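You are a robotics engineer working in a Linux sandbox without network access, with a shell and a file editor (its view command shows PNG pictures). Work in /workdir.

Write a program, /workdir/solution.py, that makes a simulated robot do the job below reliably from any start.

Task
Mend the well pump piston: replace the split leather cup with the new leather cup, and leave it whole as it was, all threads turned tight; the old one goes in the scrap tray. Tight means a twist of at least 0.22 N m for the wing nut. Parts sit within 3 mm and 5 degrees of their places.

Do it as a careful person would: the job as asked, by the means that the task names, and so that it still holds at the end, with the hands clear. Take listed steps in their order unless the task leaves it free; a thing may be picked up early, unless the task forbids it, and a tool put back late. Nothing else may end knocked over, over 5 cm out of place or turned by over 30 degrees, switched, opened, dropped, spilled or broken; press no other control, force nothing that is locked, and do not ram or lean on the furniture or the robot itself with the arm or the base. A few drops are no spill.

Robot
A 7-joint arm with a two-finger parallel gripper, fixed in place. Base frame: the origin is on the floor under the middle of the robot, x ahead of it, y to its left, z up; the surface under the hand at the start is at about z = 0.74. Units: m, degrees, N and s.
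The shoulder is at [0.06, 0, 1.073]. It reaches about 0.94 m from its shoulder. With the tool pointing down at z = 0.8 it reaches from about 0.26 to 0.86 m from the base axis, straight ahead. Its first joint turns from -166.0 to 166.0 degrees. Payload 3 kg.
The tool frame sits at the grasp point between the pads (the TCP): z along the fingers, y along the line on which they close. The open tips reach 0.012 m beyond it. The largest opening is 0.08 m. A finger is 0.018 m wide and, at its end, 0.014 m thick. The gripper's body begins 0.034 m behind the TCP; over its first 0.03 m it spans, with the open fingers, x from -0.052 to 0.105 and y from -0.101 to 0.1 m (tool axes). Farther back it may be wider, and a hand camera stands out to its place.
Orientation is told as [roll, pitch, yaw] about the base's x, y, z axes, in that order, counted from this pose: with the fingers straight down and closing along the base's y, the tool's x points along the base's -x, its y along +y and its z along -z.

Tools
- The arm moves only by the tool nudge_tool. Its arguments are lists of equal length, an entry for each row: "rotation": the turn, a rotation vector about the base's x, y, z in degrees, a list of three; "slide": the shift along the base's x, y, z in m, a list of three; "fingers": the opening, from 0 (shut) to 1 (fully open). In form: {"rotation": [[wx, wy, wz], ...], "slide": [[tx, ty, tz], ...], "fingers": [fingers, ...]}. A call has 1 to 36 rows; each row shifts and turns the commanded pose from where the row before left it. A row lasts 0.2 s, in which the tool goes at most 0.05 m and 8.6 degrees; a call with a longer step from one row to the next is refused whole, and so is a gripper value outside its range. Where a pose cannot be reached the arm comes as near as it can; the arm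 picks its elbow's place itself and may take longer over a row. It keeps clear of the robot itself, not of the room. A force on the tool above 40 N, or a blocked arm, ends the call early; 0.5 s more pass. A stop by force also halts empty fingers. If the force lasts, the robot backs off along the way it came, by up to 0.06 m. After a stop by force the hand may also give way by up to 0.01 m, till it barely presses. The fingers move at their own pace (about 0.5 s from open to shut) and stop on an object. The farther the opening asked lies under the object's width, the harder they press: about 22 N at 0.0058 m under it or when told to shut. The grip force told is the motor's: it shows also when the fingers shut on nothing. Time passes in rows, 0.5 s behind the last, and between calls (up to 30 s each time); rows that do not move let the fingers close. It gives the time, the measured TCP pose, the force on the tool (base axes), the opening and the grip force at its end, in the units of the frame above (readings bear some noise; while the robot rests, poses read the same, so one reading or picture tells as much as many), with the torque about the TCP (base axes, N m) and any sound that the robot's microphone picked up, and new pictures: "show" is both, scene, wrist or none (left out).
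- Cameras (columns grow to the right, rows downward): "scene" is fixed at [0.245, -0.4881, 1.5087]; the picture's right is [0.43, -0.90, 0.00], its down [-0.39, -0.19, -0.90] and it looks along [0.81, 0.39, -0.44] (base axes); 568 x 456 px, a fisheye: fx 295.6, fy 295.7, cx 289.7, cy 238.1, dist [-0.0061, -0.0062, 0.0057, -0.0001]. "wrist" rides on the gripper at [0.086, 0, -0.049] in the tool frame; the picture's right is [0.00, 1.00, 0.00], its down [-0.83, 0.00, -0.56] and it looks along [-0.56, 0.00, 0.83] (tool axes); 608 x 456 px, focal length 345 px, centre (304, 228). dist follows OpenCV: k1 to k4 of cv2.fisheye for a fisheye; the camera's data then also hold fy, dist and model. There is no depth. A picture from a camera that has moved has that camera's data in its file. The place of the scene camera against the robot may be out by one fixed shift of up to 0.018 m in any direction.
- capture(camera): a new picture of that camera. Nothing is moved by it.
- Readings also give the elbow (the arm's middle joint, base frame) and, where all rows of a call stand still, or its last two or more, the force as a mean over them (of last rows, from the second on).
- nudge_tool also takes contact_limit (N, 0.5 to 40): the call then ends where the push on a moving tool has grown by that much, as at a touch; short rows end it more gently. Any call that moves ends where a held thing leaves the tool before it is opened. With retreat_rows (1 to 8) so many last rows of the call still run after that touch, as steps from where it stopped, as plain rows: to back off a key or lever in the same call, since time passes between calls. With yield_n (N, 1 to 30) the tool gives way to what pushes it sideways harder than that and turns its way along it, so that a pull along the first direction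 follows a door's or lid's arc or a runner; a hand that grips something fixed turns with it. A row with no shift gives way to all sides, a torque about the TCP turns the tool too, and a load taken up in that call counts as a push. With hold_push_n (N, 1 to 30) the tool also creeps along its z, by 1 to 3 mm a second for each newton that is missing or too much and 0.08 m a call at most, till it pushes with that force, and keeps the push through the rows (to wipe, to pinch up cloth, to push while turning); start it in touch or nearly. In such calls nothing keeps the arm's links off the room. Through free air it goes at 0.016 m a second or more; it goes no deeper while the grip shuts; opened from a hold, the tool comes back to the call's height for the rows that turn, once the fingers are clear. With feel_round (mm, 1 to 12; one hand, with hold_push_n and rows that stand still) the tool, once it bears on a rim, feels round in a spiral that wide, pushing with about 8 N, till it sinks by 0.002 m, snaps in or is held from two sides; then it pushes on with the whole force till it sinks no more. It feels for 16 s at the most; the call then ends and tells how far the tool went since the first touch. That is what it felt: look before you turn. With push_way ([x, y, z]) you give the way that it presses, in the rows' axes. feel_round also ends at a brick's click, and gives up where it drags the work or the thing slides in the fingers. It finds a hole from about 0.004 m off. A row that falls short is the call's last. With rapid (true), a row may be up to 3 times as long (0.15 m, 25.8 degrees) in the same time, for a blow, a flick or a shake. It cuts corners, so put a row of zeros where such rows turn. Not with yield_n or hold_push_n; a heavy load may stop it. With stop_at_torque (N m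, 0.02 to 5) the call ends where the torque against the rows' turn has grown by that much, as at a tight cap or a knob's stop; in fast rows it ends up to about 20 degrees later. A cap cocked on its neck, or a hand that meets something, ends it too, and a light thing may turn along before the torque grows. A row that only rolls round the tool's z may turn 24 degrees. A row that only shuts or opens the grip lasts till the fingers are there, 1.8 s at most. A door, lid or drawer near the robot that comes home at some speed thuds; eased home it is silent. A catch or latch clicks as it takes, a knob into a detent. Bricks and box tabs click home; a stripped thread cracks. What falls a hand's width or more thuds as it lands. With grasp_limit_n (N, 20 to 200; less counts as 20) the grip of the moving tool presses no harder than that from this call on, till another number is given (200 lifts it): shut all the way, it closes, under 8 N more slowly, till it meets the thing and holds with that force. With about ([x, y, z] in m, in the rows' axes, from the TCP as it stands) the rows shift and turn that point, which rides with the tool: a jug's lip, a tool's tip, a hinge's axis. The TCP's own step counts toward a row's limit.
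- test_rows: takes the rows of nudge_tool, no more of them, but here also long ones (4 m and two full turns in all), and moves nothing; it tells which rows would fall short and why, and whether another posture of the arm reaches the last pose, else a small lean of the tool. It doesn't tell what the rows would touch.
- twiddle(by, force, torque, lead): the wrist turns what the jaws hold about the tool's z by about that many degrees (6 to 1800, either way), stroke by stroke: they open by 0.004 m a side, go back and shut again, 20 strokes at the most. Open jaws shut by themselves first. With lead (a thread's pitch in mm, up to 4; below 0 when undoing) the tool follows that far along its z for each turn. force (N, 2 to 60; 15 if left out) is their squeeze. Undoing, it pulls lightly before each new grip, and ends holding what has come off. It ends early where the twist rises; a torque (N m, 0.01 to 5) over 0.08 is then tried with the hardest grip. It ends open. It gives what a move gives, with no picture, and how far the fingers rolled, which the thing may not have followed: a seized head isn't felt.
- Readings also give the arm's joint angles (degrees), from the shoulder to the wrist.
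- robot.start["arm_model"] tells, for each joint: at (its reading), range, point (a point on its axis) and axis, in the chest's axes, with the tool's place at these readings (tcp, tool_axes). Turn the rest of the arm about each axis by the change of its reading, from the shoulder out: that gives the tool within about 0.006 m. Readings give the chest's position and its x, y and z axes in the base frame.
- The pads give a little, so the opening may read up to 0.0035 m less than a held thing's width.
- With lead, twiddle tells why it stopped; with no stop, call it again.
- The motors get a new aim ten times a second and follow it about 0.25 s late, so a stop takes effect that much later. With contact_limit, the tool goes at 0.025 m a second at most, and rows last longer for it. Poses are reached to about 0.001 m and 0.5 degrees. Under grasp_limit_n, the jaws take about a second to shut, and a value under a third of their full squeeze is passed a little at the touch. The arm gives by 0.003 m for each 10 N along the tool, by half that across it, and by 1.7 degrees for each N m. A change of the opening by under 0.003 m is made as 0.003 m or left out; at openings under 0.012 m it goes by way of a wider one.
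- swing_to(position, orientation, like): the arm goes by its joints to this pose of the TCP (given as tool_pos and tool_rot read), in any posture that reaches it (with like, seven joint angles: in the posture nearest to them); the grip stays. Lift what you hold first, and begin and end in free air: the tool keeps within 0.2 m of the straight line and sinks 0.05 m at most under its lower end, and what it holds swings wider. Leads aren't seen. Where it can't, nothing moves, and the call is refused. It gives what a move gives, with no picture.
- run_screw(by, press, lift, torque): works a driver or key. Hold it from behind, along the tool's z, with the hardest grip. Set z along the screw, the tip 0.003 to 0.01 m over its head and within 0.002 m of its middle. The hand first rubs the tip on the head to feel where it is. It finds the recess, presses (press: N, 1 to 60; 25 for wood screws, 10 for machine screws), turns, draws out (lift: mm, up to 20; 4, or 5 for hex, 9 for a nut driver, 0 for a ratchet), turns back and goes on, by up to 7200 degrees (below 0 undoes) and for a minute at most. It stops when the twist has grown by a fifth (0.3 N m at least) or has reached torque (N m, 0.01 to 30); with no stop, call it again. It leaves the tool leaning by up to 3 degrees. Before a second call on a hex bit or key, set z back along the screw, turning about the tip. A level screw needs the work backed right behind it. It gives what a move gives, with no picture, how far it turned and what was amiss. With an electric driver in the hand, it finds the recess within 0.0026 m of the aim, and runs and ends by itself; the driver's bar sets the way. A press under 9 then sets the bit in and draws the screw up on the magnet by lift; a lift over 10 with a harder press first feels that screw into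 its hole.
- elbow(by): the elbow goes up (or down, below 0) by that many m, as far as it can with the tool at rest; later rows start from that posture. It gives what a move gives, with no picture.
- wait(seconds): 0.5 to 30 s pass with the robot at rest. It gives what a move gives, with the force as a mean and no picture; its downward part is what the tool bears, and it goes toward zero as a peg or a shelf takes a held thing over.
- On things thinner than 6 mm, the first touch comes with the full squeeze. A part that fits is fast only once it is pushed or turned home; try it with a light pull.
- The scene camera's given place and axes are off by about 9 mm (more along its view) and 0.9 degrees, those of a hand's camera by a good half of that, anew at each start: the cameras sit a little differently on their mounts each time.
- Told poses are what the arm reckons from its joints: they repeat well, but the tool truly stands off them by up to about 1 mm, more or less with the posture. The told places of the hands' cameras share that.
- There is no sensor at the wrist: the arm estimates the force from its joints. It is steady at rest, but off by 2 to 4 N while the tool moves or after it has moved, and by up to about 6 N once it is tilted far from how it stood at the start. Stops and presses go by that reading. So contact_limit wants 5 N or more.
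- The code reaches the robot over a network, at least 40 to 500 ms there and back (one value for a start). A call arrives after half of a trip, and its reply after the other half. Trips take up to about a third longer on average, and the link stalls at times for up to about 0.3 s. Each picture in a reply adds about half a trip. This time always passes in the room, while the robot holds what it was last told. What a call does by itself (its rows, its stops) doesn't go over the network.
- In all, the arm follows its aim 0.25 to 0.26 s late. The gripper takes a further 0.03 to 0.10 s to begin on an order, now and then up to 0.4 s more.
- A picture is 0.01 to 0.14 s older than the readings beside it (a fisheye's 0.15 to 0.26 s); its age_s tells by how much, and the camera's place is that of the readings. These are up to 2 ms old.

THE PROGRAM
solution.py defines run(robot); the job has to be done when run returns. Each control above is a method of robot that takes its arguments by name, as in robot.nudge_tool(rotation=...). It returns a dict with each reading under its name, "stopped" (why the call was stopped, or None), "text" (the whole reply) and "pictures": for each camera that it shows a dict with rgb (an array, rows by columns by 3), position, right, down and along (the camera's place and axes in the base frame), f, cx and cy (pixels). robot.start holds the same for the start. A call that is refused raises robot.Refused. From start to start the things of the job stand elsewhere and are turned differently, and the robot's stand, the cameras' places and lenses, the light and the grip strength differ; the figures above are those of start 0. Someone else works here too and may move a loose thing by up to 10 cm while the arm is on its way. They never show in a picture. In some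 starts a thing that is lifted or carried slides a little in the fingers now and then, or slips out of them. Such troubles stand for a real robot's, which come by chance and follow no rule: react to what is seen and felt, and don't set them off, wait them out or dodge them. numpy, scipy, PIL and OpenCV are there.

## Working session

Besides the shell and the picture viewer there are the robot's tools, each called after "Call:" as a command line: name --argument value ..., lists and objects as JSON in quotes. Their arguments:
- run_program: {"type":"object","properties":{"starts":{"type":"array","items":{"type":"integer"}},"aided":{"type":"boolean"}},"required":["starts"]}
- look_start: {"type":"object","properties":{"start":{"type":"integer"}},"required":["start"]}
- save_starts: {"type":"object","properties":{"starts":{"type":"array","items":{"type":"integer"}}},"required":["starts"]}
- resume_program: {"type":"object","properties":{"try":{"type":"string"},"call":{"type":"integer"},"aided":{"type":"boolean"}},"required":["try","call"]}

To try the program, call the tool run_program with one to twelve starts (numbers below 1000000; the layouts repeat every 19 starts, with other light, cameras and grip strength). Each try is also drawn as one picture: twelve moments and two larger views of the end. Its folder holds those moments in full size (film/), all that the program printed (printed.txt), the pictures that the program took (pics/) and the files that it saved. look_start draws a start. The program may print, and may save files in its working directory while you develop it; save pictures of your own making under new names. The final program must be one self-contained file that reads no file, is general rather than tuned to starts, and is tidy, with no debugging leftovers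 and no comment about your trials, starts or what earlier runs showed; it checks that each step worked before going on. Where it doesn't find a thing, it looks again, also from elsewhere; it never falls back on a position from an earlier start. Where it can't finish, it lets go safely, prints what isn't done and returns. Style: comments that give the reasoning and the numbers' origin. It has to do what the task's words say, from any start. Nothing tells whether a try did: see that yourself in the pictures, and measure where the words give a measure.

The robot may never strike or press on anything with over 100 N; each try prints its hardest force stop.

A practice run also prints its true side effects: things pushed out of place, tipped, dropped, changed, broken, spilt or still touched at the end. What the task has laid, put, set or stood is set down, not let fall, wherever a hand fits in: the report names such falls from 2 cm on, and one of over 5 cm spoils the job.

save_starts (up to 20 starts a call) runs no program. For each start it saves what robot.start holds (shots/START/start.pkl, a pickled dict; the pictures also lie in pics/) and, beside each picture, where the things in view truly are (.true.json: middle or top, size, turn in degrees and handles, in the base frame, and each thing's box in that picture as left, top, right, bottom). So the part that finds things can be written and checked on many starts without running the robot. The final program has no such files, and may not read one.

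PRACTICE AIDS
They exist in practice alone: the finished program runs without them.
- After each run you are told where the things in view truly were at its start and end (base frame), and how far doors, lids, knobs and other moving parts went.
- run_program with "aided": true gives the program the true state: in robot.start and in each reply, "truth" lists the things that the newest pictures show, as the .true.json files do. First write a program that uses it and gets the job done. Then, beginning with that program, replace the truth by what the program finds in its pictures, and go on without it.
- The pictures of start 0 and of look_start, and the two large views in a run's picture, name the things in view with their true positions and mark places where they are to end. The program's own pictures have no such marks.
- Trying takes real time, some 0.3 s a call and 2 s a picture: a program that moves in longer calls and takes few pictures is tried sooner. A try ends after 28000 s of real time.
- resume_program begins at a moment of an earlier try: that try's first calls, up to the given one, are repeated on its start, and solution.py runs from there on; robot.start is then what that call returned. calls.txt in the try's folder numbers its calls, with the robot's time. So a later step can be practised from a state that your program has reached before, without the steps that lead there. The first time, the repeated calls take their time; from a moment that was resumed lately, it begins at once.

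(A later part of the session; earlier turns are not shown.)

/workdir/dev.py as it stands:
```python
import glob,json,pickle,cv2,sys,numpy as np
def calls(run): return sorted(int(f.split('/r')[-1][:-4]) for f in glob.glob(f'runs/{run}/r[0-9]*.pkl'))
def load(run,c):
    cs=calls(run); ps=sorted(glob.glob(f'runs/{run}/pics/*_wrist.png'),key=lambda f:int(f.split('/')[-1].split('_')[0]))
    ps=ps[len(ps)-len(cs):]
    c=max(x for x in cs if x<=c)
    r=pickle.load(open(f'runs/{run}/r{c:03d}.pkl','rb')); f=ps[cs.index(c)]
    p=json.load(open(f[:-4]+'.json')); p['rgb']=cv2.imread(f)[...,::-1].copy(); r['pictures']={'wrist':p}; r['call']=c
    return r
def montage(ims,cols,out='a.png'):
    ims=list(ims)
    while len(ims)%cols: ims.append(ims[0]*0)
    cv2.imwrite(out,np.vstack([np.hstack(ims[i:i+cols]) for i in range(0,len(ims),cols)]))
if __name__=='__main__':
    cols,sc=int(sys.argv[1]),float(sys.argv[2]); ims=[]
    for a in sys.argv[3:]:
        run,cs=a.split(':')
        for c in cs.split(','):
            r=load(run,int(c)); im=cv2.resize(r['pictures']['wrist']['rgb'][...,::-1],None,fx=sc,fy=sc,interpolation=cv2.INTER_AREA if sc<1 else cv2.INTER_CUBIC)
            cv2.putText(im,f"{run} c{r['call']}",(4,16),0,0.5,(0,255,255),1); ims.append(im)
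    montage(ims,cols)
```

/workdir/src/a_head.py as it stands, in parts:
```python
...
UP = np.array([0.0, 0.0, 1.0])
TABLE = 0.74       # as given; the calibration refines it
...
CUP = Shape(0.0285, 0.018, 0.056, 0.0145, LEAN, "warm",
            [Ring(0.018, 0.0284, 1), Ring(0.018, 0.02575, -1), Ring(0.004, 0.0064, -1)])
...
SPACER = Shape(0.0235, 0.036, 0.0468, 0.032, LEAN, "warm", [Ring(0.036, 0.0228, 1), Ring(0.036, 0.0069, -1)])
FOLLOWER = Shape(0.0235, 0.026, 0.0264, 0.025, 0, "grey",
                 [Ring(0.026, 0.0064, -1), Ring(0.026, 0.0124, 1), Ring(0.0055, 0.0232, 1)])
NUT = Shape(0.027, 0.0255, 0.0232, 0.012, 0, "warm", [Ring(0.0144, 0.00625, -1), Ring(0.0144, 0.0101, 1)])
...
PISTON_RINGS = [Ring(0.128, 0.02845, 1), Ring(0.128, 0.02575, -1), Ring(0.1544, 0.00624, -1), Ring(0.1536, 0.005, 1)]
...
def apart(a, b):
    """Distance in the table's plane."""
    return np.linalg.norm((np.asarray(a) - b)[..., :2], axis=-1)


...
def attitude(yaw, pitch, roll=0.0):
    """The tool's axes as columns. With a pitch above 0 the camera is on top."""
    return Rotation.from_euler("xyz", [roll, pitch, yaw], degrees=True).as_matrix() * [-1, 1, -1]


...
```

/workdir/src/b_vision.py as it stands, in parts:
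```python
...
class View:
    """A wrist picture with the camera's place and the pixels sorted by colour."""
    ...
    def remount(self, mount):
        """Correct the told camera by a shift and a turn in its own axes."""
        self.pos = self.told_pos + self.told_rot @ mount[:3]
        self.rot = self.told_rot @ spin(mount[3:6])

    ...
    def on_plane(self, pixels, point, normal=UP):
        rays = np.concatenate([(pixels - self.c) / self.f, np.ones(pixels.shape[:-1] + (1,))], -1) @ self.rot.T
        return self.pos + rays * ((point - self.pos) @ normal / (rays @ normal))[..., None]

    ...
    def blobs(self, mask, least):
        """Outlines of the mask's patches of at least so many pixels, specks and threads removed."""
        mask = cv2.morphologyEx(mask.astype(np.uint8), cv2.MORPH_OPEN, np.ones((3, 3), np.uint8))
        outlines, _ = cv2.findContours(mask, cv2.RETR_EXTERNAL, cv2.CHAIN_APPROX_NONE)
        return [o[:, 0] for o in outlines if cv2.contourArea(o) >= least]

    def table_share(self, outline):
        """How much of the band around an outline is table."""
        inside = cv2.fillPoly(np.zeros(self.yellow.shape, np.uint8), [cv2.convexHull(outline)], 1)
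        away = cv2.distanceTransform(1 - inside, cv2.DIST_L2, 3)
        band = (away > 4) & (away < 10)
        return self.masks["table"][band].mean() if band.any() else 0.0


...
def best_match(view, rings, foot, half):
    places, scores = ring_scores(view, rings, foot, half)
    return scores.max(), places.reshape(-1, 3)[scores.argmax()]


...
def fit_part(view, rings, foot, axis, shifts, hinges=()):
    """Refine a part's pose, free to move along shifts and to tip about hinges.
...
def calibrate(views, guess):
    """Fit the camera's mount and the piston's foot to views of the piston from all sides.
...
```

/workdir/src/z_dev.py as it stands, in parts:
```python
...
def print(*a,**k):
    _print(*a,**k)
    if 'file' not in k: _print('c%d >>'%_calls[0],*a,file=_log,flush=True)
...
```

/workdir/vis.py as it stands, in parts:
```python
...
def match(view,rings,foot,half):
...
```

```bash
cd /workdir; grep -H -E "SLIDE|STOP" runs/016_*/log.txt | sed 's/runs.016_start//; s/.log.txt//; s/the commanded pose is now the measured one//' | cut -c1-150 | head -50; echo; grep -h " hold " runs/016_*/log.txt | awk '{$1="";$2="";$3="";print}' | sed 's/TRUE.*tilt/tilt/; s/yaw.*//' | awk -F'[][]' '{split($2,a,","); if (a[1]^2+a[2]^2+a[3]^2>0.5) print}' | head -40
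```

```text
0:c145 SLIDE split cup [-0.5  0.9  0.1] tilt 0 -> 20 z 0.800 gap 0.0557 ['show']
0:c173 STOP stopped in row 2: it sank and bears again, or is held from two sides;  [0.5405, 0.3712, 0.8492]
0:c175 STOP stopped in row 2: it sank and bears again, or is held from two sides;  [0.5404, 0.3706, 0.8489]
0:c192 STOP stopped in row 2: it sank and bears again, or is held from two sides;  [0.5386, 0.3725, 0.8654]
0:c192 SLIDE upper cup [ 0.3 -0.4 -0.2] tilt 5 -> 2 z 0.865 gap 0.0549 ['show', 'hold_push_n', 'feel_round', 'push_way']
1:c165 SLIDE split cup [-0.3 -0.7  0.4] tilt 1 -> 30 z 0.805 gap 0.055 ['show']
10:c140 STOP stopped in row 14: the held thing left the tool;  [0.5166, 0.2455, 0.7758]
10:c140 SLIDE wing nut [-0.6 -0.9 21.1] tilt 0 -> 0 z 0.776 gap 0.0 ['show']
10:c164 STOP stopped in row 4: the held thing left the tool;  [0.4753, 0.5662, 0.7772]
10:c164 SLIDE follower [-0.5  0.2  9.5] tilt 0 -> 0 z 0.777 gap 0.0 ['show', 'contact_limit']
10:c186 SLIDE upper cup [-0.6 -0.2 -0.6] tilt 1 -> 4 z 0.777 gap 0.0547 ['show']
10:c217 SLIDE split cup [ 0.8  0.9 -0.2] tilt 1 -> 20 z 0.800 gap 0.0554 ['show']
10:c265 STOP stopped in row 2: it sank and bears again, or is held from two sides;  [0.5719, 0.4078, 0.8663]
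10:c278 STOP stopped in row 7: the held thing left the tool;  [0.5, 0.5328, 0.8493]
10:c295 STOP stopped in row 2: it sank and bears again, or is held from two sides;  [0.5743, 0.406, 0.8815]
13:c154 SLIDE split cup [ 0.5  0.2 -0.2] tilt 0 -> 20 z 0.801 gap 0.0557 ['show']
2:c160 SLIDE split cup [ 0.6 -0.6  0.6] tilt 0 -> 20 z 0.801 gap 0.0556 ['show']
2:c172 SLIDE new cup [ 0.5 -1.  -0.6] tilt 23 -> 0 z 0.925 gap 0.055 ['show']
2:c195 STOP stopped in row 2: it sank and bears again, or is held from two sides;  [0.539, 0.3714, 0.8481]
3:c131 STOP stopped in row 23: the held thing left the tool;  [0.4683, 0.4439, 0.9149]
3:c154 SLIDE split cup [-0.3 -0.6 -0. ] tilt 0 -> 20 z 0.800 gap 0.0551 ['show']
3:c155 SLIDE split cup [ 1.4  0.6 -0.6] tilt 20 -> 16 z 0.766 gap 0.0548 ['show', 'contact_limit']
3:c194 STOP stopped in row 2: it sank and bears again, or is held from two sides;  [0.4689, 0.4423, 0.8533]
3:c194 SLIDE spacer [ 0.   0.1 -1. ] tilt 6 -> 1 z 0.853 gap 0.0456 ['show', 'hold_push_n', 'feel_round', 'push_way']
3:c198 STOP stopped in row 2: it sank and bears again, or is held from two sides;  [0.469, 0.4414, 0.8529]
3:c200 SLIDE spacer [-2.9 -0.3  2.8] tilt 0 -> 1 z 0.794 gap 0.0454 ['show']
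3:c267 SLIDE wing nut [-2.3 -0.6 -0.2] tilt 0 -> 0 z 0.904 gap 0.0235 ['show', 'contact_limit']
4:c150 SLIDE split cup [-0.3  0.3 -0.5] tilt 2 -> 20 z 0.801 gap 0.0548 ['show']
7:c171 SLIDE split cup [ 0.1  0.  -0.8] tilt 0 -> 20 z 0.799 gap 0.0551 ['show']
8:c146 SLIDE split cup [-1.2  0.2  0.4] tilt 1 -> 20 z 0.800 gap 0.0556 ['show']
9:c162 SLIDE split cup [-1.2 -0.2 -0.3] tilt 0 -> 19 z 0.801 gap 0.0549 ['show']

   wing nut 0.7639 [0.7496, 0.0205, 0.8927] tilt 0 
   follower 0.7037 [1.1, -0.8, 1.1] tilt 1 
   spacer 0.442 [0.0382, 0.7844, 0.0747] tilt 0 
   spacer 0.4191 [-0.4739, -0.4582, -0.6375] tilt 1 
   upper cup 0.5155 [0.9, 1.7, 1.4] tilt 4 
   follower 0.7454 [-0.5, 1.7, -0.5] tilt 0 
   wing nut 0.7708 [-0.3297, 0.9384, -0.367] tilt 0 
   follower 0.5139 [0.6, 1.3, 0.7] tilt 0 
   spacer 0.4921 [-0.0439, 0.8617, -0.0557] tilt 1 
   new cup 0.7407 [-0.5, 2.6, -0.5] tilt 1 
   follower 0.7269 [-0.4801, -0.2057, -0.5216] tilt 1 
   wing nut 0.7222 [-0.4674, -0.4535, -0.6136] tilt 0 
   follower 0.5926 [0.5, 1.1, 0.6] tilt 0 
   upper cup 0.5375 [-0.2, 1.0, -0.3] tilt 4 
   spacer 0.4153 [0.1739, 0.9083, 0.2642] tilt 0 
   spacer 0.4661 [0.4397, 0.0834, 0.6666] tilt 0 
   follower 0.5648 [0.1, -1.3, 0.1] tilt 0 
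   wing nut 0.7431 [-0.0, -1.4, 0.0] tilt 0 
   follower 0.5463 [0.5, 1.1, 0.5] tilt 1 
   follower 0.588 [-0.2, -1.0, -0.2] tilt 1 
   wing nut 0.7431 [0.0, -1.1, 0.1] tilt 0 
   follower 0.6713 [-0.4156, -0.6599, -0.4272] tilt 1 
   spacer 0.5041 [0.3997, -0.602, 0.6325] tilt 0 
   new cup 0.7134 [-0.6, -2.0, -0.8] tilt 0 
   follower 0.5278 [0.5127, 0.2524, 0.5792] tilt 0 
   follower 0.5139 [-0.4487, -0.9652, -0.4654] tilt 0 
   upper cup 0.6609 [-0.4164, -0.6337, -0.5927] tilt 1 
   spacer 0.5349 [0.9, -0.9, 1.3] tilt 1 
   new cup 0.7733 [-0.6434, -0.3428, -0.9446] tilt 0 
   spacer 0.2205 [-0.5026, -0.9464, -0.6601] tilt 5 
   spacer 0.2016 [0.5, -1.4, 0.8] tilt 1 
   spacer 0.6585 [-1.1, -1.8, -1.5] tilt 1 
   follower 0.4676 [0.5583, -0.3355, 0.6154] tilt 0 
   follower 0.5694 [0.4838, 0.306, 0.5555] tilt 0 
   upper cup 0.7326 [0.2009, 0.6297, 0.3483] tilt 1 
   spacer 0.4841 [-0.0043, 0.8985, 0.036] tilt 0 
   wing nut 0.75 [-0.4924, -0.005, -0.6572] tilt 0 
   follower 0.6389 [0.1, 1.1, 0.1] tilt 0 
   follower 0.6065 [-0.0039, -0.8937, 0.0721] tilt 1 
   follower 0.5833 [-0.6, -1.7, -0.6] tilt 0 
```

```bash
cd /workdir && grep -H twist runs/016_*/log.txt | cut -c15-110; grep -E " inc " runs/016_start0/log.txt runs/016_start9/log.txt | cut -c15-110; head -22 runs/016_start6/log.txt | cut -c1-120; tail -5 runs/016_start7/log.txt | cut -c1-130; python dev.py 4 0.6 016_start5:1,2,3,4 016_start6:20,60,100 016_start7:232
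```

```text
0/log.txt:c309 t862 twist wing nut 0.83 1  TRUE [0.541, 0.371, 0.893] tilt 0 yaw 9.0
1/log.txt:c340 t873 twist wing nut 0.89 0.94  TRUE [0.745, 0.03, 0.893] tilt 0 yaw -33.0
10/log.txt:c399 t987 twist wing nut 0.7 0.8  TRUE [0.576, 0.407, 0.893] tilt 0 yaw 9.0
13/log.txt:c328 t860 twist wing nut 0.75 0.72  TRUE [0.442, -0.399, 0.893] tilt 0 yaw -68.0
2/log.txt:c332 t923 twist wing nut 0.79 0.82  TRUE [0.541, 0.371, 0.893] tilt 0 yaw 8.0
3/log.txt:c350 t970 twist wing nut 0.94 0.88  TRUE [0.47, 0.442, 0.893] tilt 0 yaw 0.0
4/log.txt:c321 t810 twist wing nut 0.89 0.69  TRUE [0.745, -0.02, 0.893] tilt 0 yaw -29.0
8/log.txt:c322 t802 twist wing nut 0.82 0.89  TRUE [0.12, 0.595, 0.893] tilt 0 yaw 40.0
9/log.txt:c326 t860 twist wing nut 0.79 0.72  TRUE [0.647, 0.477, 0.893] tilt 0 yaw -170.0
0/log.txt:c306 t858 inc wing nut 0.33  TRUE [0.541, 0.371, 0.893] tilt 0 yaw 14.0
0/log.txt:c307 t859 inc wing nut 0.71  TRUE [0.541, 0.371, 0.893] tilt 0 yaw 12.0
0/log.txt:c308 t860 inc wing nut 0.77  TRUE [0.541, 0.371, 0.893] tilt 0 yaw 9.0
9/log.txt:c315 t847 inc wing nut 0.48  TRUE [0.647, 0.477, 0.893] tilt 0 yaw -164.0
9/log.txt:c316 t848 inc wing nut 0.41  TRUE [0.647, 0.477, 0.893] tilt 0 yaw -164.0
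9/log.txt:c317 t849 inc wing nut 0.45  TRUE [0.647, 0.477, 0.893] tilt 0 yaw -164.0
9/log.txt:c318 t850 inc wing nut 0.39  TRUE [0.647, 0.477, 0.893] tilt 0 yaw -165.0
9/log.txt:c319 t851 inc wing nut 0.19  TRUE [0.647, 0.477, 0.893] tilt 0 yaw -165.0
9/log.txt:c320 t852 inc wing nut 0.27  TRUE [0.647, 0.477, 0.893] tilt 0 yaw -165.0
9/log.txt:c321 t853 inc wing nut 0.2  TRUE [0.647, 0.477, 0.893] tilt 0 yaw -165.0
9/log.txt:c322 t854 inc wing nut 0.17  TRUE [0.647, 0.477, 0.893] tilt 0 yaw -165.0
9/log.txt:c323 t856 inc wing nut 0.53  TRUE [0.647, 0.477, 0.893] tilt 0 yaw -165.0
9/log.txt:c324 t856 inc wing nut 0.54  TRUE [0.647, 0.477, 0.893] tilt 0 yaw -167.0
9/log.txt:c325 t858 inc wing nut 0.88  TRUE [0.647, 0.477, 0.893] tilt 0 yaw -170.0
c10 t42 found new cup 0.781 [0.5064, 0.5194, 0.7407]  TRUE [0.647, 0.407, 0.859] tilt 0 yaw -45.0
c20 t73 nut wing nut 0.5972 0.14 3.658  TRUE [0.647, 0.407, 0.893] tilt 0 yaw -45.0
c26 t92 nut wing nut 0.4931 0.1407 0.6884  TRUE [0.647, 0.407, 0.894] tilt 0 yaw 168.0
c33 t110 nut wing nut 0.4097 0.1417 89.07  TRUE [0.647, 0.407, 0.895] tilt 0 yaw -12.0
c36 >> take off the wing nut: the fingers missed its hub; trying again
c41 t127 nut wing nut 0.7361 0.1415 89.87  TRUE [0.647, 0.407, 0.895] tilt 0 yaw -12.0
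c47 >> take off the wing nut: it is not on the rod; trying again
c49 t157 on_rod wing nut 0.6113  TRUE [0.647, 0.407, 0.895] tilt 0 yaw 169.0
c55 t174 nut wing nut 0.4028 0.1426 1.62  TRUE [0.647, 0.407, 0.895] tilt 0 yaw 169.0
c65 t196 nut wing nut 0.4167 0.1436 0.4582  TRUE [0.647, 0.407, 0.896] tilt 0 yaw -12.0
c74 >> take off the wing nut: it is not on the rod; trying again
c76 t226 on_rod wing nut 0.6352  TRUE [0.647, 0.407, 0.897] tilt 0 yaw 167.0
c81 t242 nut wing nut 0.4167 0.1442 89.69  TRUE [0.647, 0.407, 0.897] tilt 0 yaw 167.0
c88 >> take off the wing nut: the fingers missed its hub; trying again
c92 t262 nut wing nut 0.5347 0.1445 87.91  TRUE [0.647, 0.407, 0.897] tilt 0 yaw 167.0
c98 >> take off the wing nut: it is not on the rod; trying again
c100 t292 on_rod wing nut 0.566  TRUE [0.647, 0.407, 0.898] tilt 0 yaw -9.0
c105 >> take off the wing nut: it is not on the rod; trying again
c107 t317 on_rod wing nut 0.5711  TRUE [0.647, 0.407, 0.898] tilt 0 yaw -9.0
c118 >> take off the wing nut: it is not on the rod; trying again
c120 t349 on_rod wing nut 0.575  TRUE [0.647, 0.407, 0.898] tilt 0 yaw -9.0
c130 t370 nut wing nut 0.4028 0.1452 4.762  TRUE [0.647, 0.407, 0.898] tilt 0 yaw -9.0
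c238 t566 found follower 0.2322 [0.1793, 0.4413, 0.7397]  TRUE [0.576, 0.548, 0.867] tilt 0 yaw -46.0
c239 t573 found follower 0.2393 [0.3501, 0.104, 0.7397]  TRUE [0.576, 0.548, 0.867] tilt 0 yaw -46.0
c240 t579 found follower 0.3181 [0.6135, 0.4854, 0.7397]  TRUE [0.576, 0.548, 0.867] tilt 0 yaw -46.0
c241 t584 found follower 0 None  TRUE [0.576, 0.548, 0.867] tilt 0 yaw -46.0
c241 >> Not finished: the follower was not found. Still to do: fit the follower, fit the wing nutTraceback (most recent call last):
  File "/workdir/dev.py", line 19, in <module>
    r=load(run,int(c)); im=cv2.resize(r['pictures']['wrist']['rgb'][...,::-1],None,fx=sc,fy=sc,interpolation=cv2.INTER_AREA if sc<1 else cv2.INTER_CUBIC)
  File "/workdir/dev.py", line 6, in load
    c=max(x for x in cs if x<=c)
ValueError: max() iterable argument is empty
```

View /workdir/a.png

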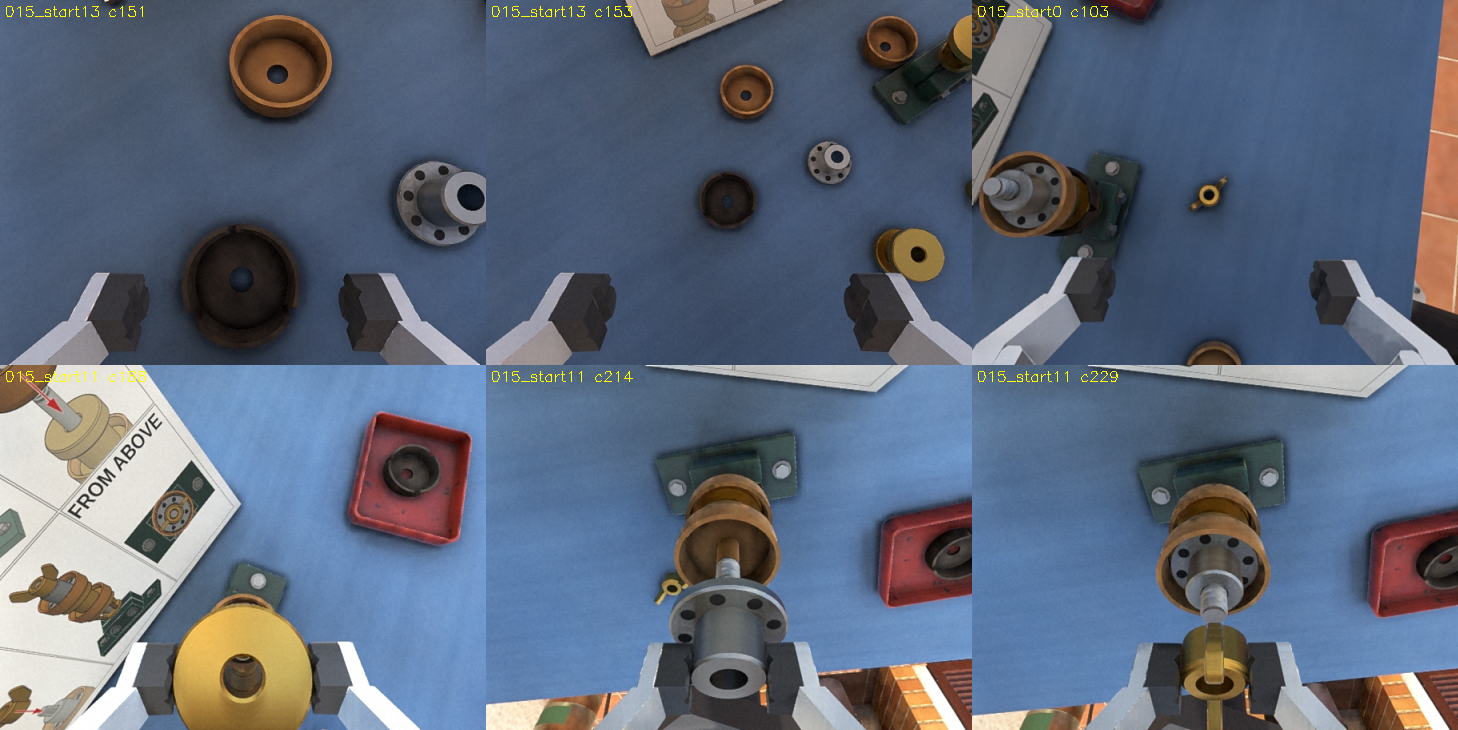

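```bash
cd /workdir && sed -i 's/c=max(x for x in cs if x<=c)/c=max([x for x in cs if x<=c] or cs[:1])/' dev.py && rm a.png; python -c "
from dev import *; print(calls('016_start5'))"; ls runs/016_start5/pics; python dev.py 4 0.62 016_start5:2,3,4,5 016_start6:33,41,47 016_start7:232 016_start10:140,164,278 016_start3:131; grep -B8 "not in its place" runs/016_start7/log.txt | cut -c1-140
```

```text
[2, 3, 4, 5, 6, 7]
000_scene.json
000_scene.png
000_wrist.json
000_wrist.png
003_wrist.json
003_wrist.png
004_wrist.json
004_wrist.png
006_wrist.json
006_wrist.png
007_wrist.json
007_wrist.png
009_wrist.json
009_wrist.png
010_wrist.json
010_wrist.png
c211 t501 hold upper cup 0.7966 [0.0433, -0.5193, 0.1143]  TRUE [0.577, 0.548, 0.918] tilt 0 yaw -45.0
c214 t507 down upper cup 0.0002  TRUE [0.576, 0.548, 0.859] tilt 0 yaw -45.0
c216 t511 on_rod upper cup 0.8287  TRUE [0.576, 0.548, 0.859] tilt 0 yaw -45.0
c218 t515 spot follower 0.6894 [0.5543, 0.3673, 0.7397] 120 0  TRUE [0.556, 0.367, 0.753] tilt 0 yaw -115.0
c227 t529 gripped follower 0.6481 [0.5544, 0.3673, 0.7396]  TRUE [0.556, 0.367, 0.753] tilt 0 yaw -115.0
c228 t533 hold follower 0.6065 [-0.0039, -0.8937, 0.0721]  TRUE [0.575, 0.549, 0.922] tilt 1 yaw -46.0
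c230 t538 down follower -0.0002  TRUE [0.576, 0.548, 0.867] tilt 0 yaw -46.0
c232 t545 on_rod follower 0.2969  TRUE [0.576, 0.548, 0.867] tilt 0 yaw -46.0
c232 >> fit the follower: it is not in its place; trying again
```

View /workdir/a.png

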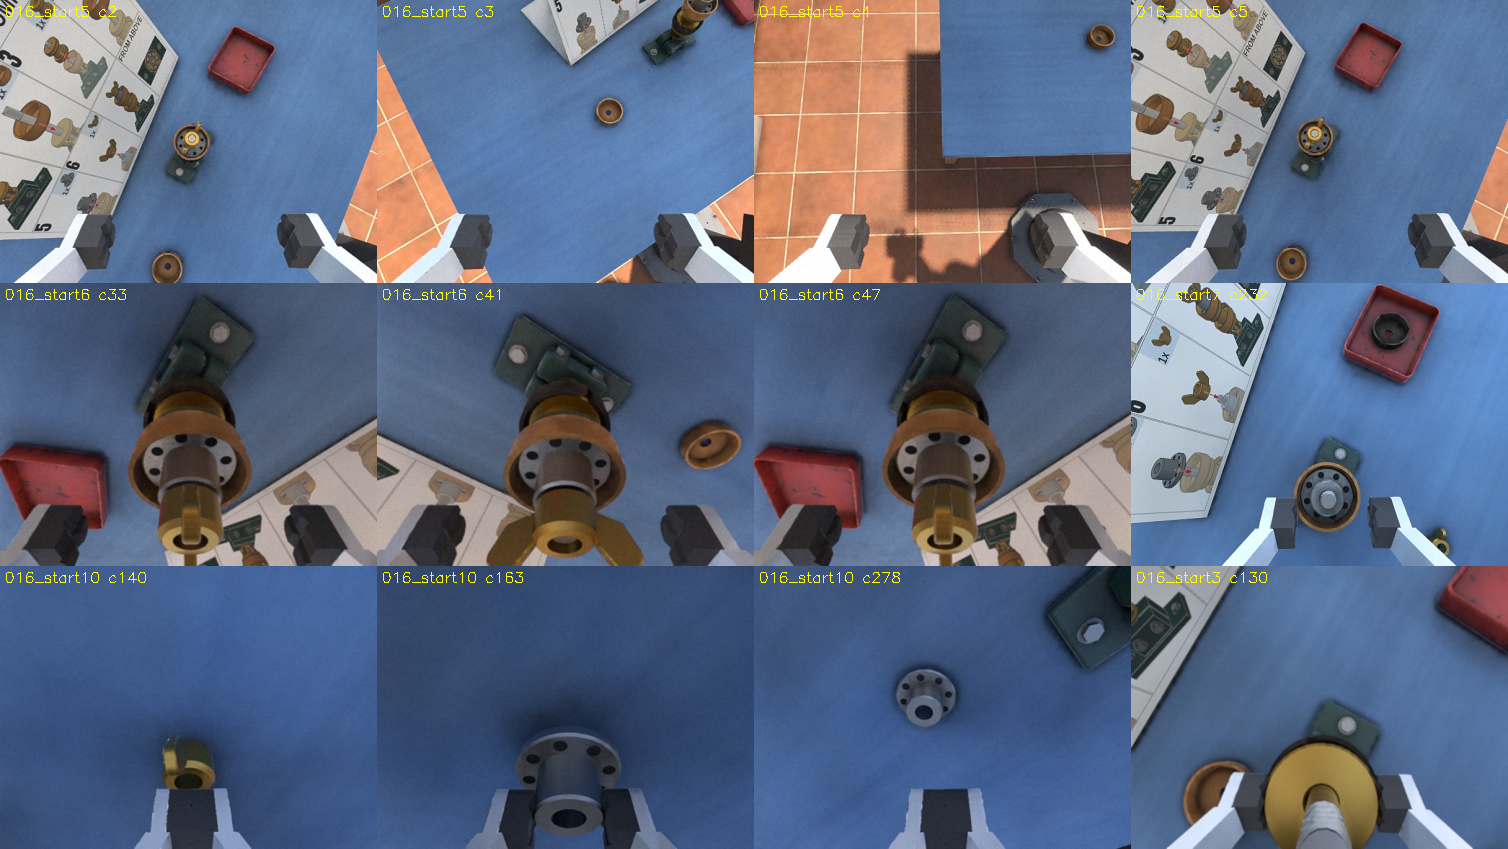

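```bash
cd /workdir && cat > t3.py <<'E'
from dev import *; from core import *
import re
for s in [0,1,2,3,4,5,6,7,8,9,10,13]:
    run=f'016_start{s}'; r=load(run,1); v=View(r,np.zeros(6))
    T=np.array([x for x in r['truth'] if x['name']=='wing nut'][0]['centre']); T[2]=0.74
    st=[(round(v.table_share(o),2),int(cv2.contourArea(o)),round(float(apart(v.on_plane(o.mean(0),TABLE*UP),T)),3)) for o in v.blobs(v.masks['green'],60)]
    sc=[]
    for d in (-0.02,-0.01,0,0.01,0.02):
        v.remount(np.array([0,0,d,0,0,0])); a,p=best_match(v,PISTON_RINGS,T,0.08); b,p2=best_match(v,PISTON_RINGS[:2],T,0.08); sc.append('%.2f/%.2f%s'%(a,b,'' if apart(p,T)<0.02 else '!'))
    print(s,sorted(st,key=lambda x:-x[0])[:3],sc)
E
python t3.py; grep -A12 "c140 STOP" runs/016_start10/log.txt | cut -c1-130
```

```text
0 [(np.float64(0.49), 1863, 0.614), (np.float64(0.0), 380, 0.868), (np.float64(0.0), 228, 0.914)] ['0.00/0.00!', '0.00/0.00!', '0.00/0.00!', '0.00/0.00!', '0.00/0.00!']
1 [(np.float64(0.61), 85, 0.045), (np.float64(0.19), 99, 0.019), (np.float64(0.0), 268, 0.427)] ['0.15/0.19', '0.37/0.36', '0.50/0.65', '0.50/0.69', '0.36/0.48']
2 [(np.float64(0.57), 69, 0.061), (np.float64(0.55), 434, 0.039), (np.float64(0.0), 82, 0.227)] ['0.24/0.21', '0.44/0.56', '0.52/0.75', '0.47/0.62', '0.26/0.26']
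3 [(np.float64(0.49), 1977, 0.618), (np.float64(0.0), 61, 0.83), (np.float64(0.0), 11085, 0.895)] ['0.00/0.00!', '0.00/0.00!', '0.00/0.00!', '0.00/0.00!', '0.00/0.00!']
4 [(np.float64(0.56), 84, 0.053), (np.float64(0.52), 296, 0.037), (np.float64(0.0), 69, 0.206)] ['0.37/0.33', '0.54/0.67', '0.54/0.72', '0.39/0.49', '0.20/0.20']
5 [(np.float64(0.27), 63, 0.03), (np.float64(0.15), 76, 0.026), (np.float64(0.0), 197, 0.373)] ['0.35/0.37', '0.51/0.65', '0.52/0.71', '0.37/0.50', '0.16/0.21']
6 [(np.float64(0.59), 91, 0.052), (np.float64(0.0), 663, 0.42), (np.float64(0.0), 259, 0.274)] ['0.14/0.25!', '0.15/0.17!', '0.32/0.36', '0.45/0.60', '0.46/0.65']
7 [(np.float64(0.0), 192, 0.321), (np.float64(0.0), 67, 0.345), (np.float64(0.0), 894, 0.318)] ['0.53/0.62', '0.59/0.74', '0.46/0.57', '0.23/0.24', '0.14/0.18!']
8 [(np.float64(0.6), 470, 0.03), (np.float64(0.58), 89, 0.056), (np.float64(0.0), 1215, 0.427)] ['0.18/0.19', '0.39/0.43', '0.55/0.69', '0.53/0.71', '0.36/0.43']
9 [(np.float64(0.59), 85, 0.051), (np.float64(0.26), 62, 0.025), (np.float64(0.24), 104, 0.027)] ['0.25/0.24', '0.45/0.56', '0.51/0.71', '0.41/0.58', '0.20/0.26']
10 [(np.float64(0.0), 524, 0.407), (np.float64(0.0), 117, 0.239), (np.float64(0.0), 93, 0.299)] ['0.16/0.24!', '0.19/0.18', '0.39/0.47', '0.53/0.70', '0.47/0.64']
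13 [(np.float64(0.62), 137, 0.05), (np.float64(0.57), 70, 0.055), (np.float64(0.14), 60, 0.026)] ['0.13/0.21!', '0.34/0.29', '0.50/0.60', '0.50/0.68', '0.40/0.48']
c140 STOP stopped in row 14: the held thing left the tool; the commanded pose is now the measured one [0.5166, 0.2455, 0.7758]
c140 SLIDE wing nut [-0.6 -0.9 21.1] tilt 0 -> 0 z 0.776 gap 0.0 ['show']
c140 >> take off the wing nut: it slipped out of the fingers; trying again
c141 t358 found wing nut 0.8731 [0.5145, 0.2467, 0.7397]  TRUE [0.516, 0.247, 0.753] tilt 0 yaw -19.0
c143 t362 spot wing nut 0 None 135.4 0  TRUE [0.561, 0.19, 0.753] tilt 0 yaw 4.0
c143 >> take off the wing nut: it is not where it was; trying again
c144 t366 found wing nut 0.8696 [0.5594, 0.1904, 0.7397]  TRUE [0.561, 0.19, 0.753] tilt 0 yaw 4.0
c146 t371 spot wing nut 0.8372 [0.5586, 0.19, 0.7397] 165.1 0  TRUE [0.561, 0.19, 0.753] tilt 0 yaw 4.0
c149 t379 gripped wing nut 0.7222 [0.5587, 0.1895, 0.7399]  TRUE [0.561, 0.19, 0.753] tilt 0 yaw 4.0
c151 t383 hold wing nut 0.7431 [0.0373, 0.6452, 0.059]  TRUE [0.517, 0.246, 0.772] tilt 0 yaw -35.0
c152 t385 parked wing nut 0.0001  TRUE [0.516, 0.246, 0.753] tilt 0 yaw -35.0
c163 t409 hold follower 0.5926 [0.5, 1.1, 0.6]  TRUE [0.476, 0.566, 0.773] tilt 0 yaw -90.0
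c164 STOP stopped in row 4: the held thing left the tool; the commanded pose is now the measured one [0.4753, 0.5662, 0.7772]
```

```bash
cd /workdir && cat > t4.py <<'E'
from dev import *; from core import *
import re,os
SH={'new cup':CUP,'upper cup':CUP,'spacer':SPACER,'follower':FOLLOWER,'wing nut':NUT}
def cal(run):
    f=f'runs/{run}/cal.pkl'
    if not os.path.exists(f):
        c0=int(re.search(r'c(\d+) t\d+ found new',open(f'runs/{run}/log.txt').read())[1])
        rs=[load(run,c) for c in calls(run) if c<=c0][-6:]
        T=np.array([x for x in rs[0]['truth'] if x['name']=='wing nut'][0]['centre']); T[2]=0.74
        pickle.dump(calibrate([View(r,np.zeros(6)) for r in rs],T),open(f,'wb'))
    return pickle.load(open(f,'rb'))
def tool(r): return np.array(r['tool_pos']),attitude(r['tool_rot'][2],r['tool_rot'][1],r['tool_rot'][0])
if __name__=='__main__':
  out={}
  for s in [0,1,2,3,4,7,8,9,10,13]:
    run=f'016_start{s}'; M,P,e=cal(run); g=None
    for l in open(f'runs/{run}/log.txt'):
        m=re.match(r'c(\d+) t\d+ (gripped|hold) (\D+) [\d.]+ (\[.*?\]) +TRUE (\[.*?\]) tilt (\d+)',l)
        if not m: continue
        r=load(run,int(m[1])); v=View(r,M); p,R=tool(r); sh=SH.get(m[3]); tr=(np.array(eval(m[5]))-p)@R
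        if m[2]=='gripped':
            foot=np.array(eval(m[4])); f,_,sr=fit_part(v,sh.rings,foot,UP,np.eye(3)); g=(m[3],(f-p)@R,UP@R,sr,tr,(f-foot)@R)
        elif g and g[0]==m[3]:
            f0=p+R@g[1]; ray=(f0+sh.rings[0].height*UP-v.pos); ray/=np.linalg.norm(ray); ac=np.cross(R[:,1],ray)
            f,_,sr=fit_part(v,sh.rings,f0,R@g[2],np.eye(3)); d=(f-f0)*1000
            out.setdefault(m[3].split()[-1],[]).append('%d: ray %.1f ac %.1f y %.1f sh %.2f>%.2f T%s t%s'%(s,d@ray,d@ac,d@R[:,1],g[3],sr,((tr-g[4])*1000).round().astype(int).tolist(),m[6])); g=None
  for k,v in out.items():
    print(k); print('\n'.join(' | '.join(v[i:i+2]) for i in range(0,len(v),2)))
E
python t4.py
```

```text
cup
0: ray 0.2 ac 0.0 y 0.6 sh 0.83>0.71 T[0, 1, -1] t0 | 0: ray 2.4 ac 1.2 y 0.5 sh 0.85>0.28 T[3, 0, 0] t4
1: ray 0.5 ac -0.4 y 2.1 sh 0.69>0.40 T[-2, 0, 0] t1 | 1: ray 0.3 ac -0.3 y -0.3 sh 0.85>0.71 T[-1, 0, 0] t0
1: ray 0.2 ac -0.3 y -0.4 sh 0.81>0.80 T[-1, -1, 0] t0 | 2: ray 0.3 ac -0.9 y -2.0 sh 0.85>0.70 T[1, -1, 0] t0
2: ray 0.6 ac -0.3 y 0.0 sh 0.89>0.73 T[-1, 0, -1] t1 | 3: ray -0.0 ac -1.2 y -0.3 sh 0.89>0.78 T[0, 0, 0] t0
3: ray 0.1 ac 0.2 y 0.3 sh 0.89>0.76 T[-1, 0, 0] t1 | 4: ray 0.4 ac 0.2 y -0.1 sh 0.89>0.73 T[0, 1, 0] t1
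4: ray -0.0 ac -0.4 y 0.5 sh 0.85>0.74 T[0, 0, -1] t0 | 7: ray 0.0 ac 0.3 y -0.0 sh 0.92>0.82 T[0, 1, 0] t0
7: ray 0.3 ac 0.2 y -0.5 sh 0.89>0.80 T[0, 0, 0] t0 | 8: ray 0.1 ac -0.3 y -0.0 sh 0.92>0.76 T[1, 1, 0] t0
8: ray 0.4 ac -0.6 y -0.3 sh 0.94>0.83 T[0, -1, -1] t0 | 9: ray 0.5 ac -0.0 y -0.2 sh 0.91>0.70 T[0, 0, 0] t0
9: ray 0.1 ac -0.2 y 0.1 sh 0.86>0.82 T[0, 0, 0] t0 | 10: ray 0.3 ac 0.1 y 0.1 sh 0.93>0.70 T[0, -1, 0] t0
10: ray -0.1 ac -0.0 y -0.1 sh 0.89>0.77 T[0, 0, 0] t0 | 13: ray -0.2 ac 0.1 y 1.0 sh 0.64>0.23 T[0, 0, 0] t0
13: ray -0.0 ac -0.5 y 0.2 sh 0.91>0.77 T[0, 1, 0] t0 | 13: ray 0.1 ac 0.2 y 0.5 sh 0.90>0.72 T[0, 0, 0] t1
spacer
0: ray 0.6 ac -0.6 y -0.5 sh 0.44>0.48 T[-2, 0, 0] t1 | 1: ray 0.1 ac 0.4 y -0.2 sh 0.44>0.44 T[0, 0, 0] t1
2: ray -0.8 ac 0.3 y -0.2 sh 0.46>0.50 T[0, 0, 0] t1 | 3: ray 4.4 ac -1.1 y -1.2 sh 0.48>0.58 T[-3, -1, 3] t5
3: ray -0.6 ac -1.8 y -1.8 sh 0.46>0.65 T[0, 0, -1] t1 | 4: ray -2.3 ac 0.5 y 0.1 sh 0.44>0.50 T[1, 0, 0] t1
7: ray -1.2 ac 0.2 y 0.2 sh 0.49>0.54 T[1, 0, 0] t0 | 8: ray -0.6 ac 0.8 y -0.2 sh 0.50>0.48 T[0, 0, 0] t0
9: ray -0.2 ac -0.0 y 0.2 sh 0.48>0.48 T[0, 0, 0] t1 | 10: ray -1.2 ac 0.8 y 0.2 sh 0.44>0.46 T[1, 0, 0] t0
13: ray -0.9 ac 0.4 y 0.0 sh 0.48>0.46 T[0, -1, 0] t1
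follower
0: ray 0.9 ac -0.7 y 1.7 sh 0.77>0.76 T[-1, 0, 0] t0 | 1: ray 0.9 ac -0.7 y -0.2 sh 0.76>0.80 T[0, -1, 0] t1
2: ray -0.8 ac 0.7 y 0.3 sh 0.81>0.74 T[0, 0, 0] t0 | 3: ray -0.7 ac 0.8 y -0.3 sh 0.60>0.64 T[0, 0, 0] t0
4: ray 1.0 ac -0.6 y 0.3 sh 0.81>0.77 T[0, 0, 0] t0 | 7: ray -0.4 ac 0.0 y -0.9 sh 0.78>0.76 T[0, 1, -1] t1
8: ray -1.5 ac 0.7 y 1.1 sh 0.77>0.79 T[0, 1, 0] t0 | 9: ray 0.6 ac -0.4 y 2.0 sh 0.75>0.75 T[0, 0, 0] t0
10: ray -0.1 ac -0.2 y -0.0 sh 0.75>0.76 T[0, 0, 0] t1 | 10: ray -0.3 ac 0.1 y -1.2 sh 0.71>0.73 T[-1, 1, 0] t0
13: ray 0.4 ac -0.2 y -1.0 sh 0.80>0.77 T[-1, -1, 0] t1
nut
0: ray 0.6 ac -0.5 y 0.9 sh 0.77>0.75 T[0, 1, 0] t0 | 1: ray 1.4 ac -0.8 y -0.5 sh 0.81>0.81 T[0, -1, 0] t0
2: ray -0.6 ac 0.1 y 0.2 sh 0.75>0.72 T[0, 1, 0] t0 | 3: ray -1.2 ac 0.6 y 0.2 sh 0.69>0.73 T[0, 0, 0] t0
4: ray 1.5 ac -0.8 y -0.1 sh 0.84>0.76 T[0, -1, 0] t0 | 8: ray -0.6 ac 0.5 y 0.9 sh 0.74>0.74 T[0, 1, 0] t0
9: ray 0.7 ac -0.6 y 1.4 sh 0.80>0.78 T[1, 0, 0] t1 | 10: ray -0.5 ac 0.1 y 0.6 sh 0.71>0.75 T[0, -1, 0] t0
10: ray -0.5 ac 0.0 y -1.4 sh 0.75>0.73 T[0, 1, 0] t0 | 13: ray -0.3 ac 0.1 y -1.1 sh 0.76>0.74 T[1, 0, 0] t0
```

```bash
cd /workdir && cat > t5.py <<'E'
from t4 import *
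run='016_start9'; M,P,e=cal(run)
for c in calls(run)[::4]:
    r=load(run,c); p,R=tool(r); v=View(r,np.zeros(6))
    print(c,((v.told_pos-p)@R*1000).round(1),Rotation.from_matrix(R.T@v.told_rot).as_rotvec(degrees=True).round(1),r['tool_rot'],r['pictures']['wrist']['age_s'])
E
python t5.py | head -22; grep -E "(gripped|hold) follower" runs/016_start9/log.txt | cut -c1-120
```

```text
2 [ 86.9  -0.2 -47.3] [-26.8 -26.9  87. ] [0.2, 45.0, 157.0] 0.026
6 [ 86.8   0.1 -47.4] [-26.8 -26.8  87. ] [-0.2, 44.9, 156.0] 0.049
10 [ 84.1  -0.2 -48.6] [-26.8 -26.8  87. ] [0.3, 0.0, -23.9] 0.039
41 [ 84.4  -0.5 -48.7] [-26.8 -26.8  86.9] [0.1, -0.1, -8.2] 0.043
81 [ 84.4  -0.6 -48.7] [-26.8 -26.7  86.9] [0.3, 0.0, -8.6] 0.023
105 [ 84.4  -0.5 -48.6] [-26.8 -26.7  87. ] [-0.1, -0.1, -8.3] 0.054
128 [ 87.6  -0.3 -48.8] [-26.8 -26.7  87. ] [-0.2, -0.2, 145.4] 0.052
148 [ 86.8  -0.1 -47.5] [-26.8 -26.8  87. ] [0.0, 44.7, 144.1] 0.035
167 [ 87.1   0.2 -47.6] [-26.8 -26.8  86.9] [0.0, 45.0, 165.4] 0.048
180 [ 86.9  -0.5 -47.7] [-26.7 -26.8  86.9] [0.1, 44.9, 144.4] 0.044
192 [ 86.9   0.3 -47.6] [-26.8 -26.8  87. ] [-0.6, 44.9, 166.4] 0.044
207 [ 87.8  -0.2 -48.7] [-26.8 -26.7  87. ] [0.0, -0.1, 145.6] 0.054
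222 [ 87.6  -0.2 -48.7] [-26.8 -26.7  86.9] [0.0, -0.1, 154.5] 0.05
245 [ 87.3   0.5 -48.7] [-26.8 -26.8  87. ] [0.2, -0.3, 170.9] 0.024
272 [ 87.7   0.6 -48.5] [-26.8 -26.8  86.9] [0.1, -0.2, 171.0] 0.028
301 [ 87.5   0.6 -48.9] [-26.8 -26.8  87. ] [0.3, -0.1, 171.3] 0.039
c128 t352 hold follower 0.6065 [0.2329, -0.779, 0.2959]  TRUE [0.628, 0.298, 0.773] tilt 1 yaw -115.0
c215 t572 gripped follower 0.6481 [0.6306, 0.2979, 0.7399]  TRUE [0.629, 0.298, 0.753] tilt 0 yaw -115.0
c216 t577 hold follower 0.6343 [-0.2, 1.9, -0.3]  TRUE [0.647, 0.475, 0.921] tilt 0 yaw -44.0
```

```bash
cd /workdir && cat > t5.py <<'E'
from t4 import *
for s in [0,1,2,3,4,7,8,9,10,13]:
    run=f'016_start{s}'; A=[];b=[]
    for c in calls(run):
        r=load(run,c); p,R=tool(r); A.append(np.hstack([R,np.eye(3)])); b.append(np.array(r['pictures']['wrist']['position'])-p)
    x,*_=np.linalg.lstsq(np.vstack(A),np.concatenate(b),rcond=None); res=(np.vstack(A)@x-np.concatenate(b))*1000
    c0=int(re.search(r'c(\d+) t\d+ found new',open(f'runs/{run}/log.txt').read())[1])
    rs=[load(run,c) for c in calls(run) if c<=c0][-6:]
    T=np.array([x for x in rs[0]['truth'] if x['name']=='wing nut'][0]['centre']); T[2]=0.74
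    M,P,e=cal(run)
    for r in rs:
        p,R=tool(r); r['pictures']['wrist']['position']=p+R@[0.086,0,-0.049]
    M2,P2,e2=calibrate([View(r,np.zeros(6)) for r in rs],T)
    print(s,(x*1000).round(1),'rms %.2f max %.2f'%(res.std(),abs(res).max()),'cam',((P-T)*1000).round(1),'%.3f'%e,'tool',((P2-T)*1000).round(1),'%.3f'%e2)
E
python t5.py
```

```text
0 [ 86.    0.  -48.9   1.   -1.1  -0.3] rms 0.16 max 0.54 cam [ 1.1 -0.8 -0.1] 0.207 tool [0.  0.3 0.4] 0.198
1 [ 86.   -0.  -48.9  -1.2  -1.1  -0.2] rms 0.15 max 0.50 cam [-0.4 -1.9  0.7] 0.236 tool [ 0.7 -0.8  0.6] 0.207
2 [ 86.    0.  -49.    0.    1.   -0.2] rms 0.16 max 0.52 cam [-0.3  1.4  0.1] 0.212 tool [-0.2  0.4  0. ] 0.192
3 [ 86.    0.  -48.9  -0.2   1.4  -0.3] rms 0.15 max 0.46 cam [ 0.2  1.  -0.4] 0.239 tool [ 0.3 -0.3 -0.6] 0.243
4 [ 86.   -0.  -49.   -0.6  -1.1  -0.3] rms 0.16 max 0.42 cam [-0.7 -1.6  0.1] 0.214 tool [-0.  -0.5  0.4] 0.210
7 [ 86.   -0.  -49.   -1.2  -0.2  -0.3] rms 0.17 max 0.47 cam [-1.3  0.1 -0.3] 0.209 tool [-0.2  0.5  0.1] 0.186
8 [ 86.    0.  -49.   -0.2   1.7  -0.3] rms 0.15 max 0.34 cam [-0.6  1.1  0.2] 0.191 tool [-0.3 -0.6  0.3] 0.171
9 [ 86.    0.  -49.    1.5  -0.7  -0.3] rms 0.15 max 0.42 cam [ 1.6 -0.3  0.1] 0.205 tool [-0.   0.5  0.6] 0.204
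10 [ 86.   -0.  -48.9  -1.5  -0.   -0.2] rms 0.15 max 0.44 cam [-1.3 -0.4 -0.3] 0.251 tool [-0.2 -0.4 -0.2] 0.222
13 [ 86.   -0.1 -48.9  -1.    1.   -0.2] rms 0.16 max 0.45 cam [-1.   0.6  0. ] 0.228 tool [ 0.2 -0.4  0. ] 0.216
```

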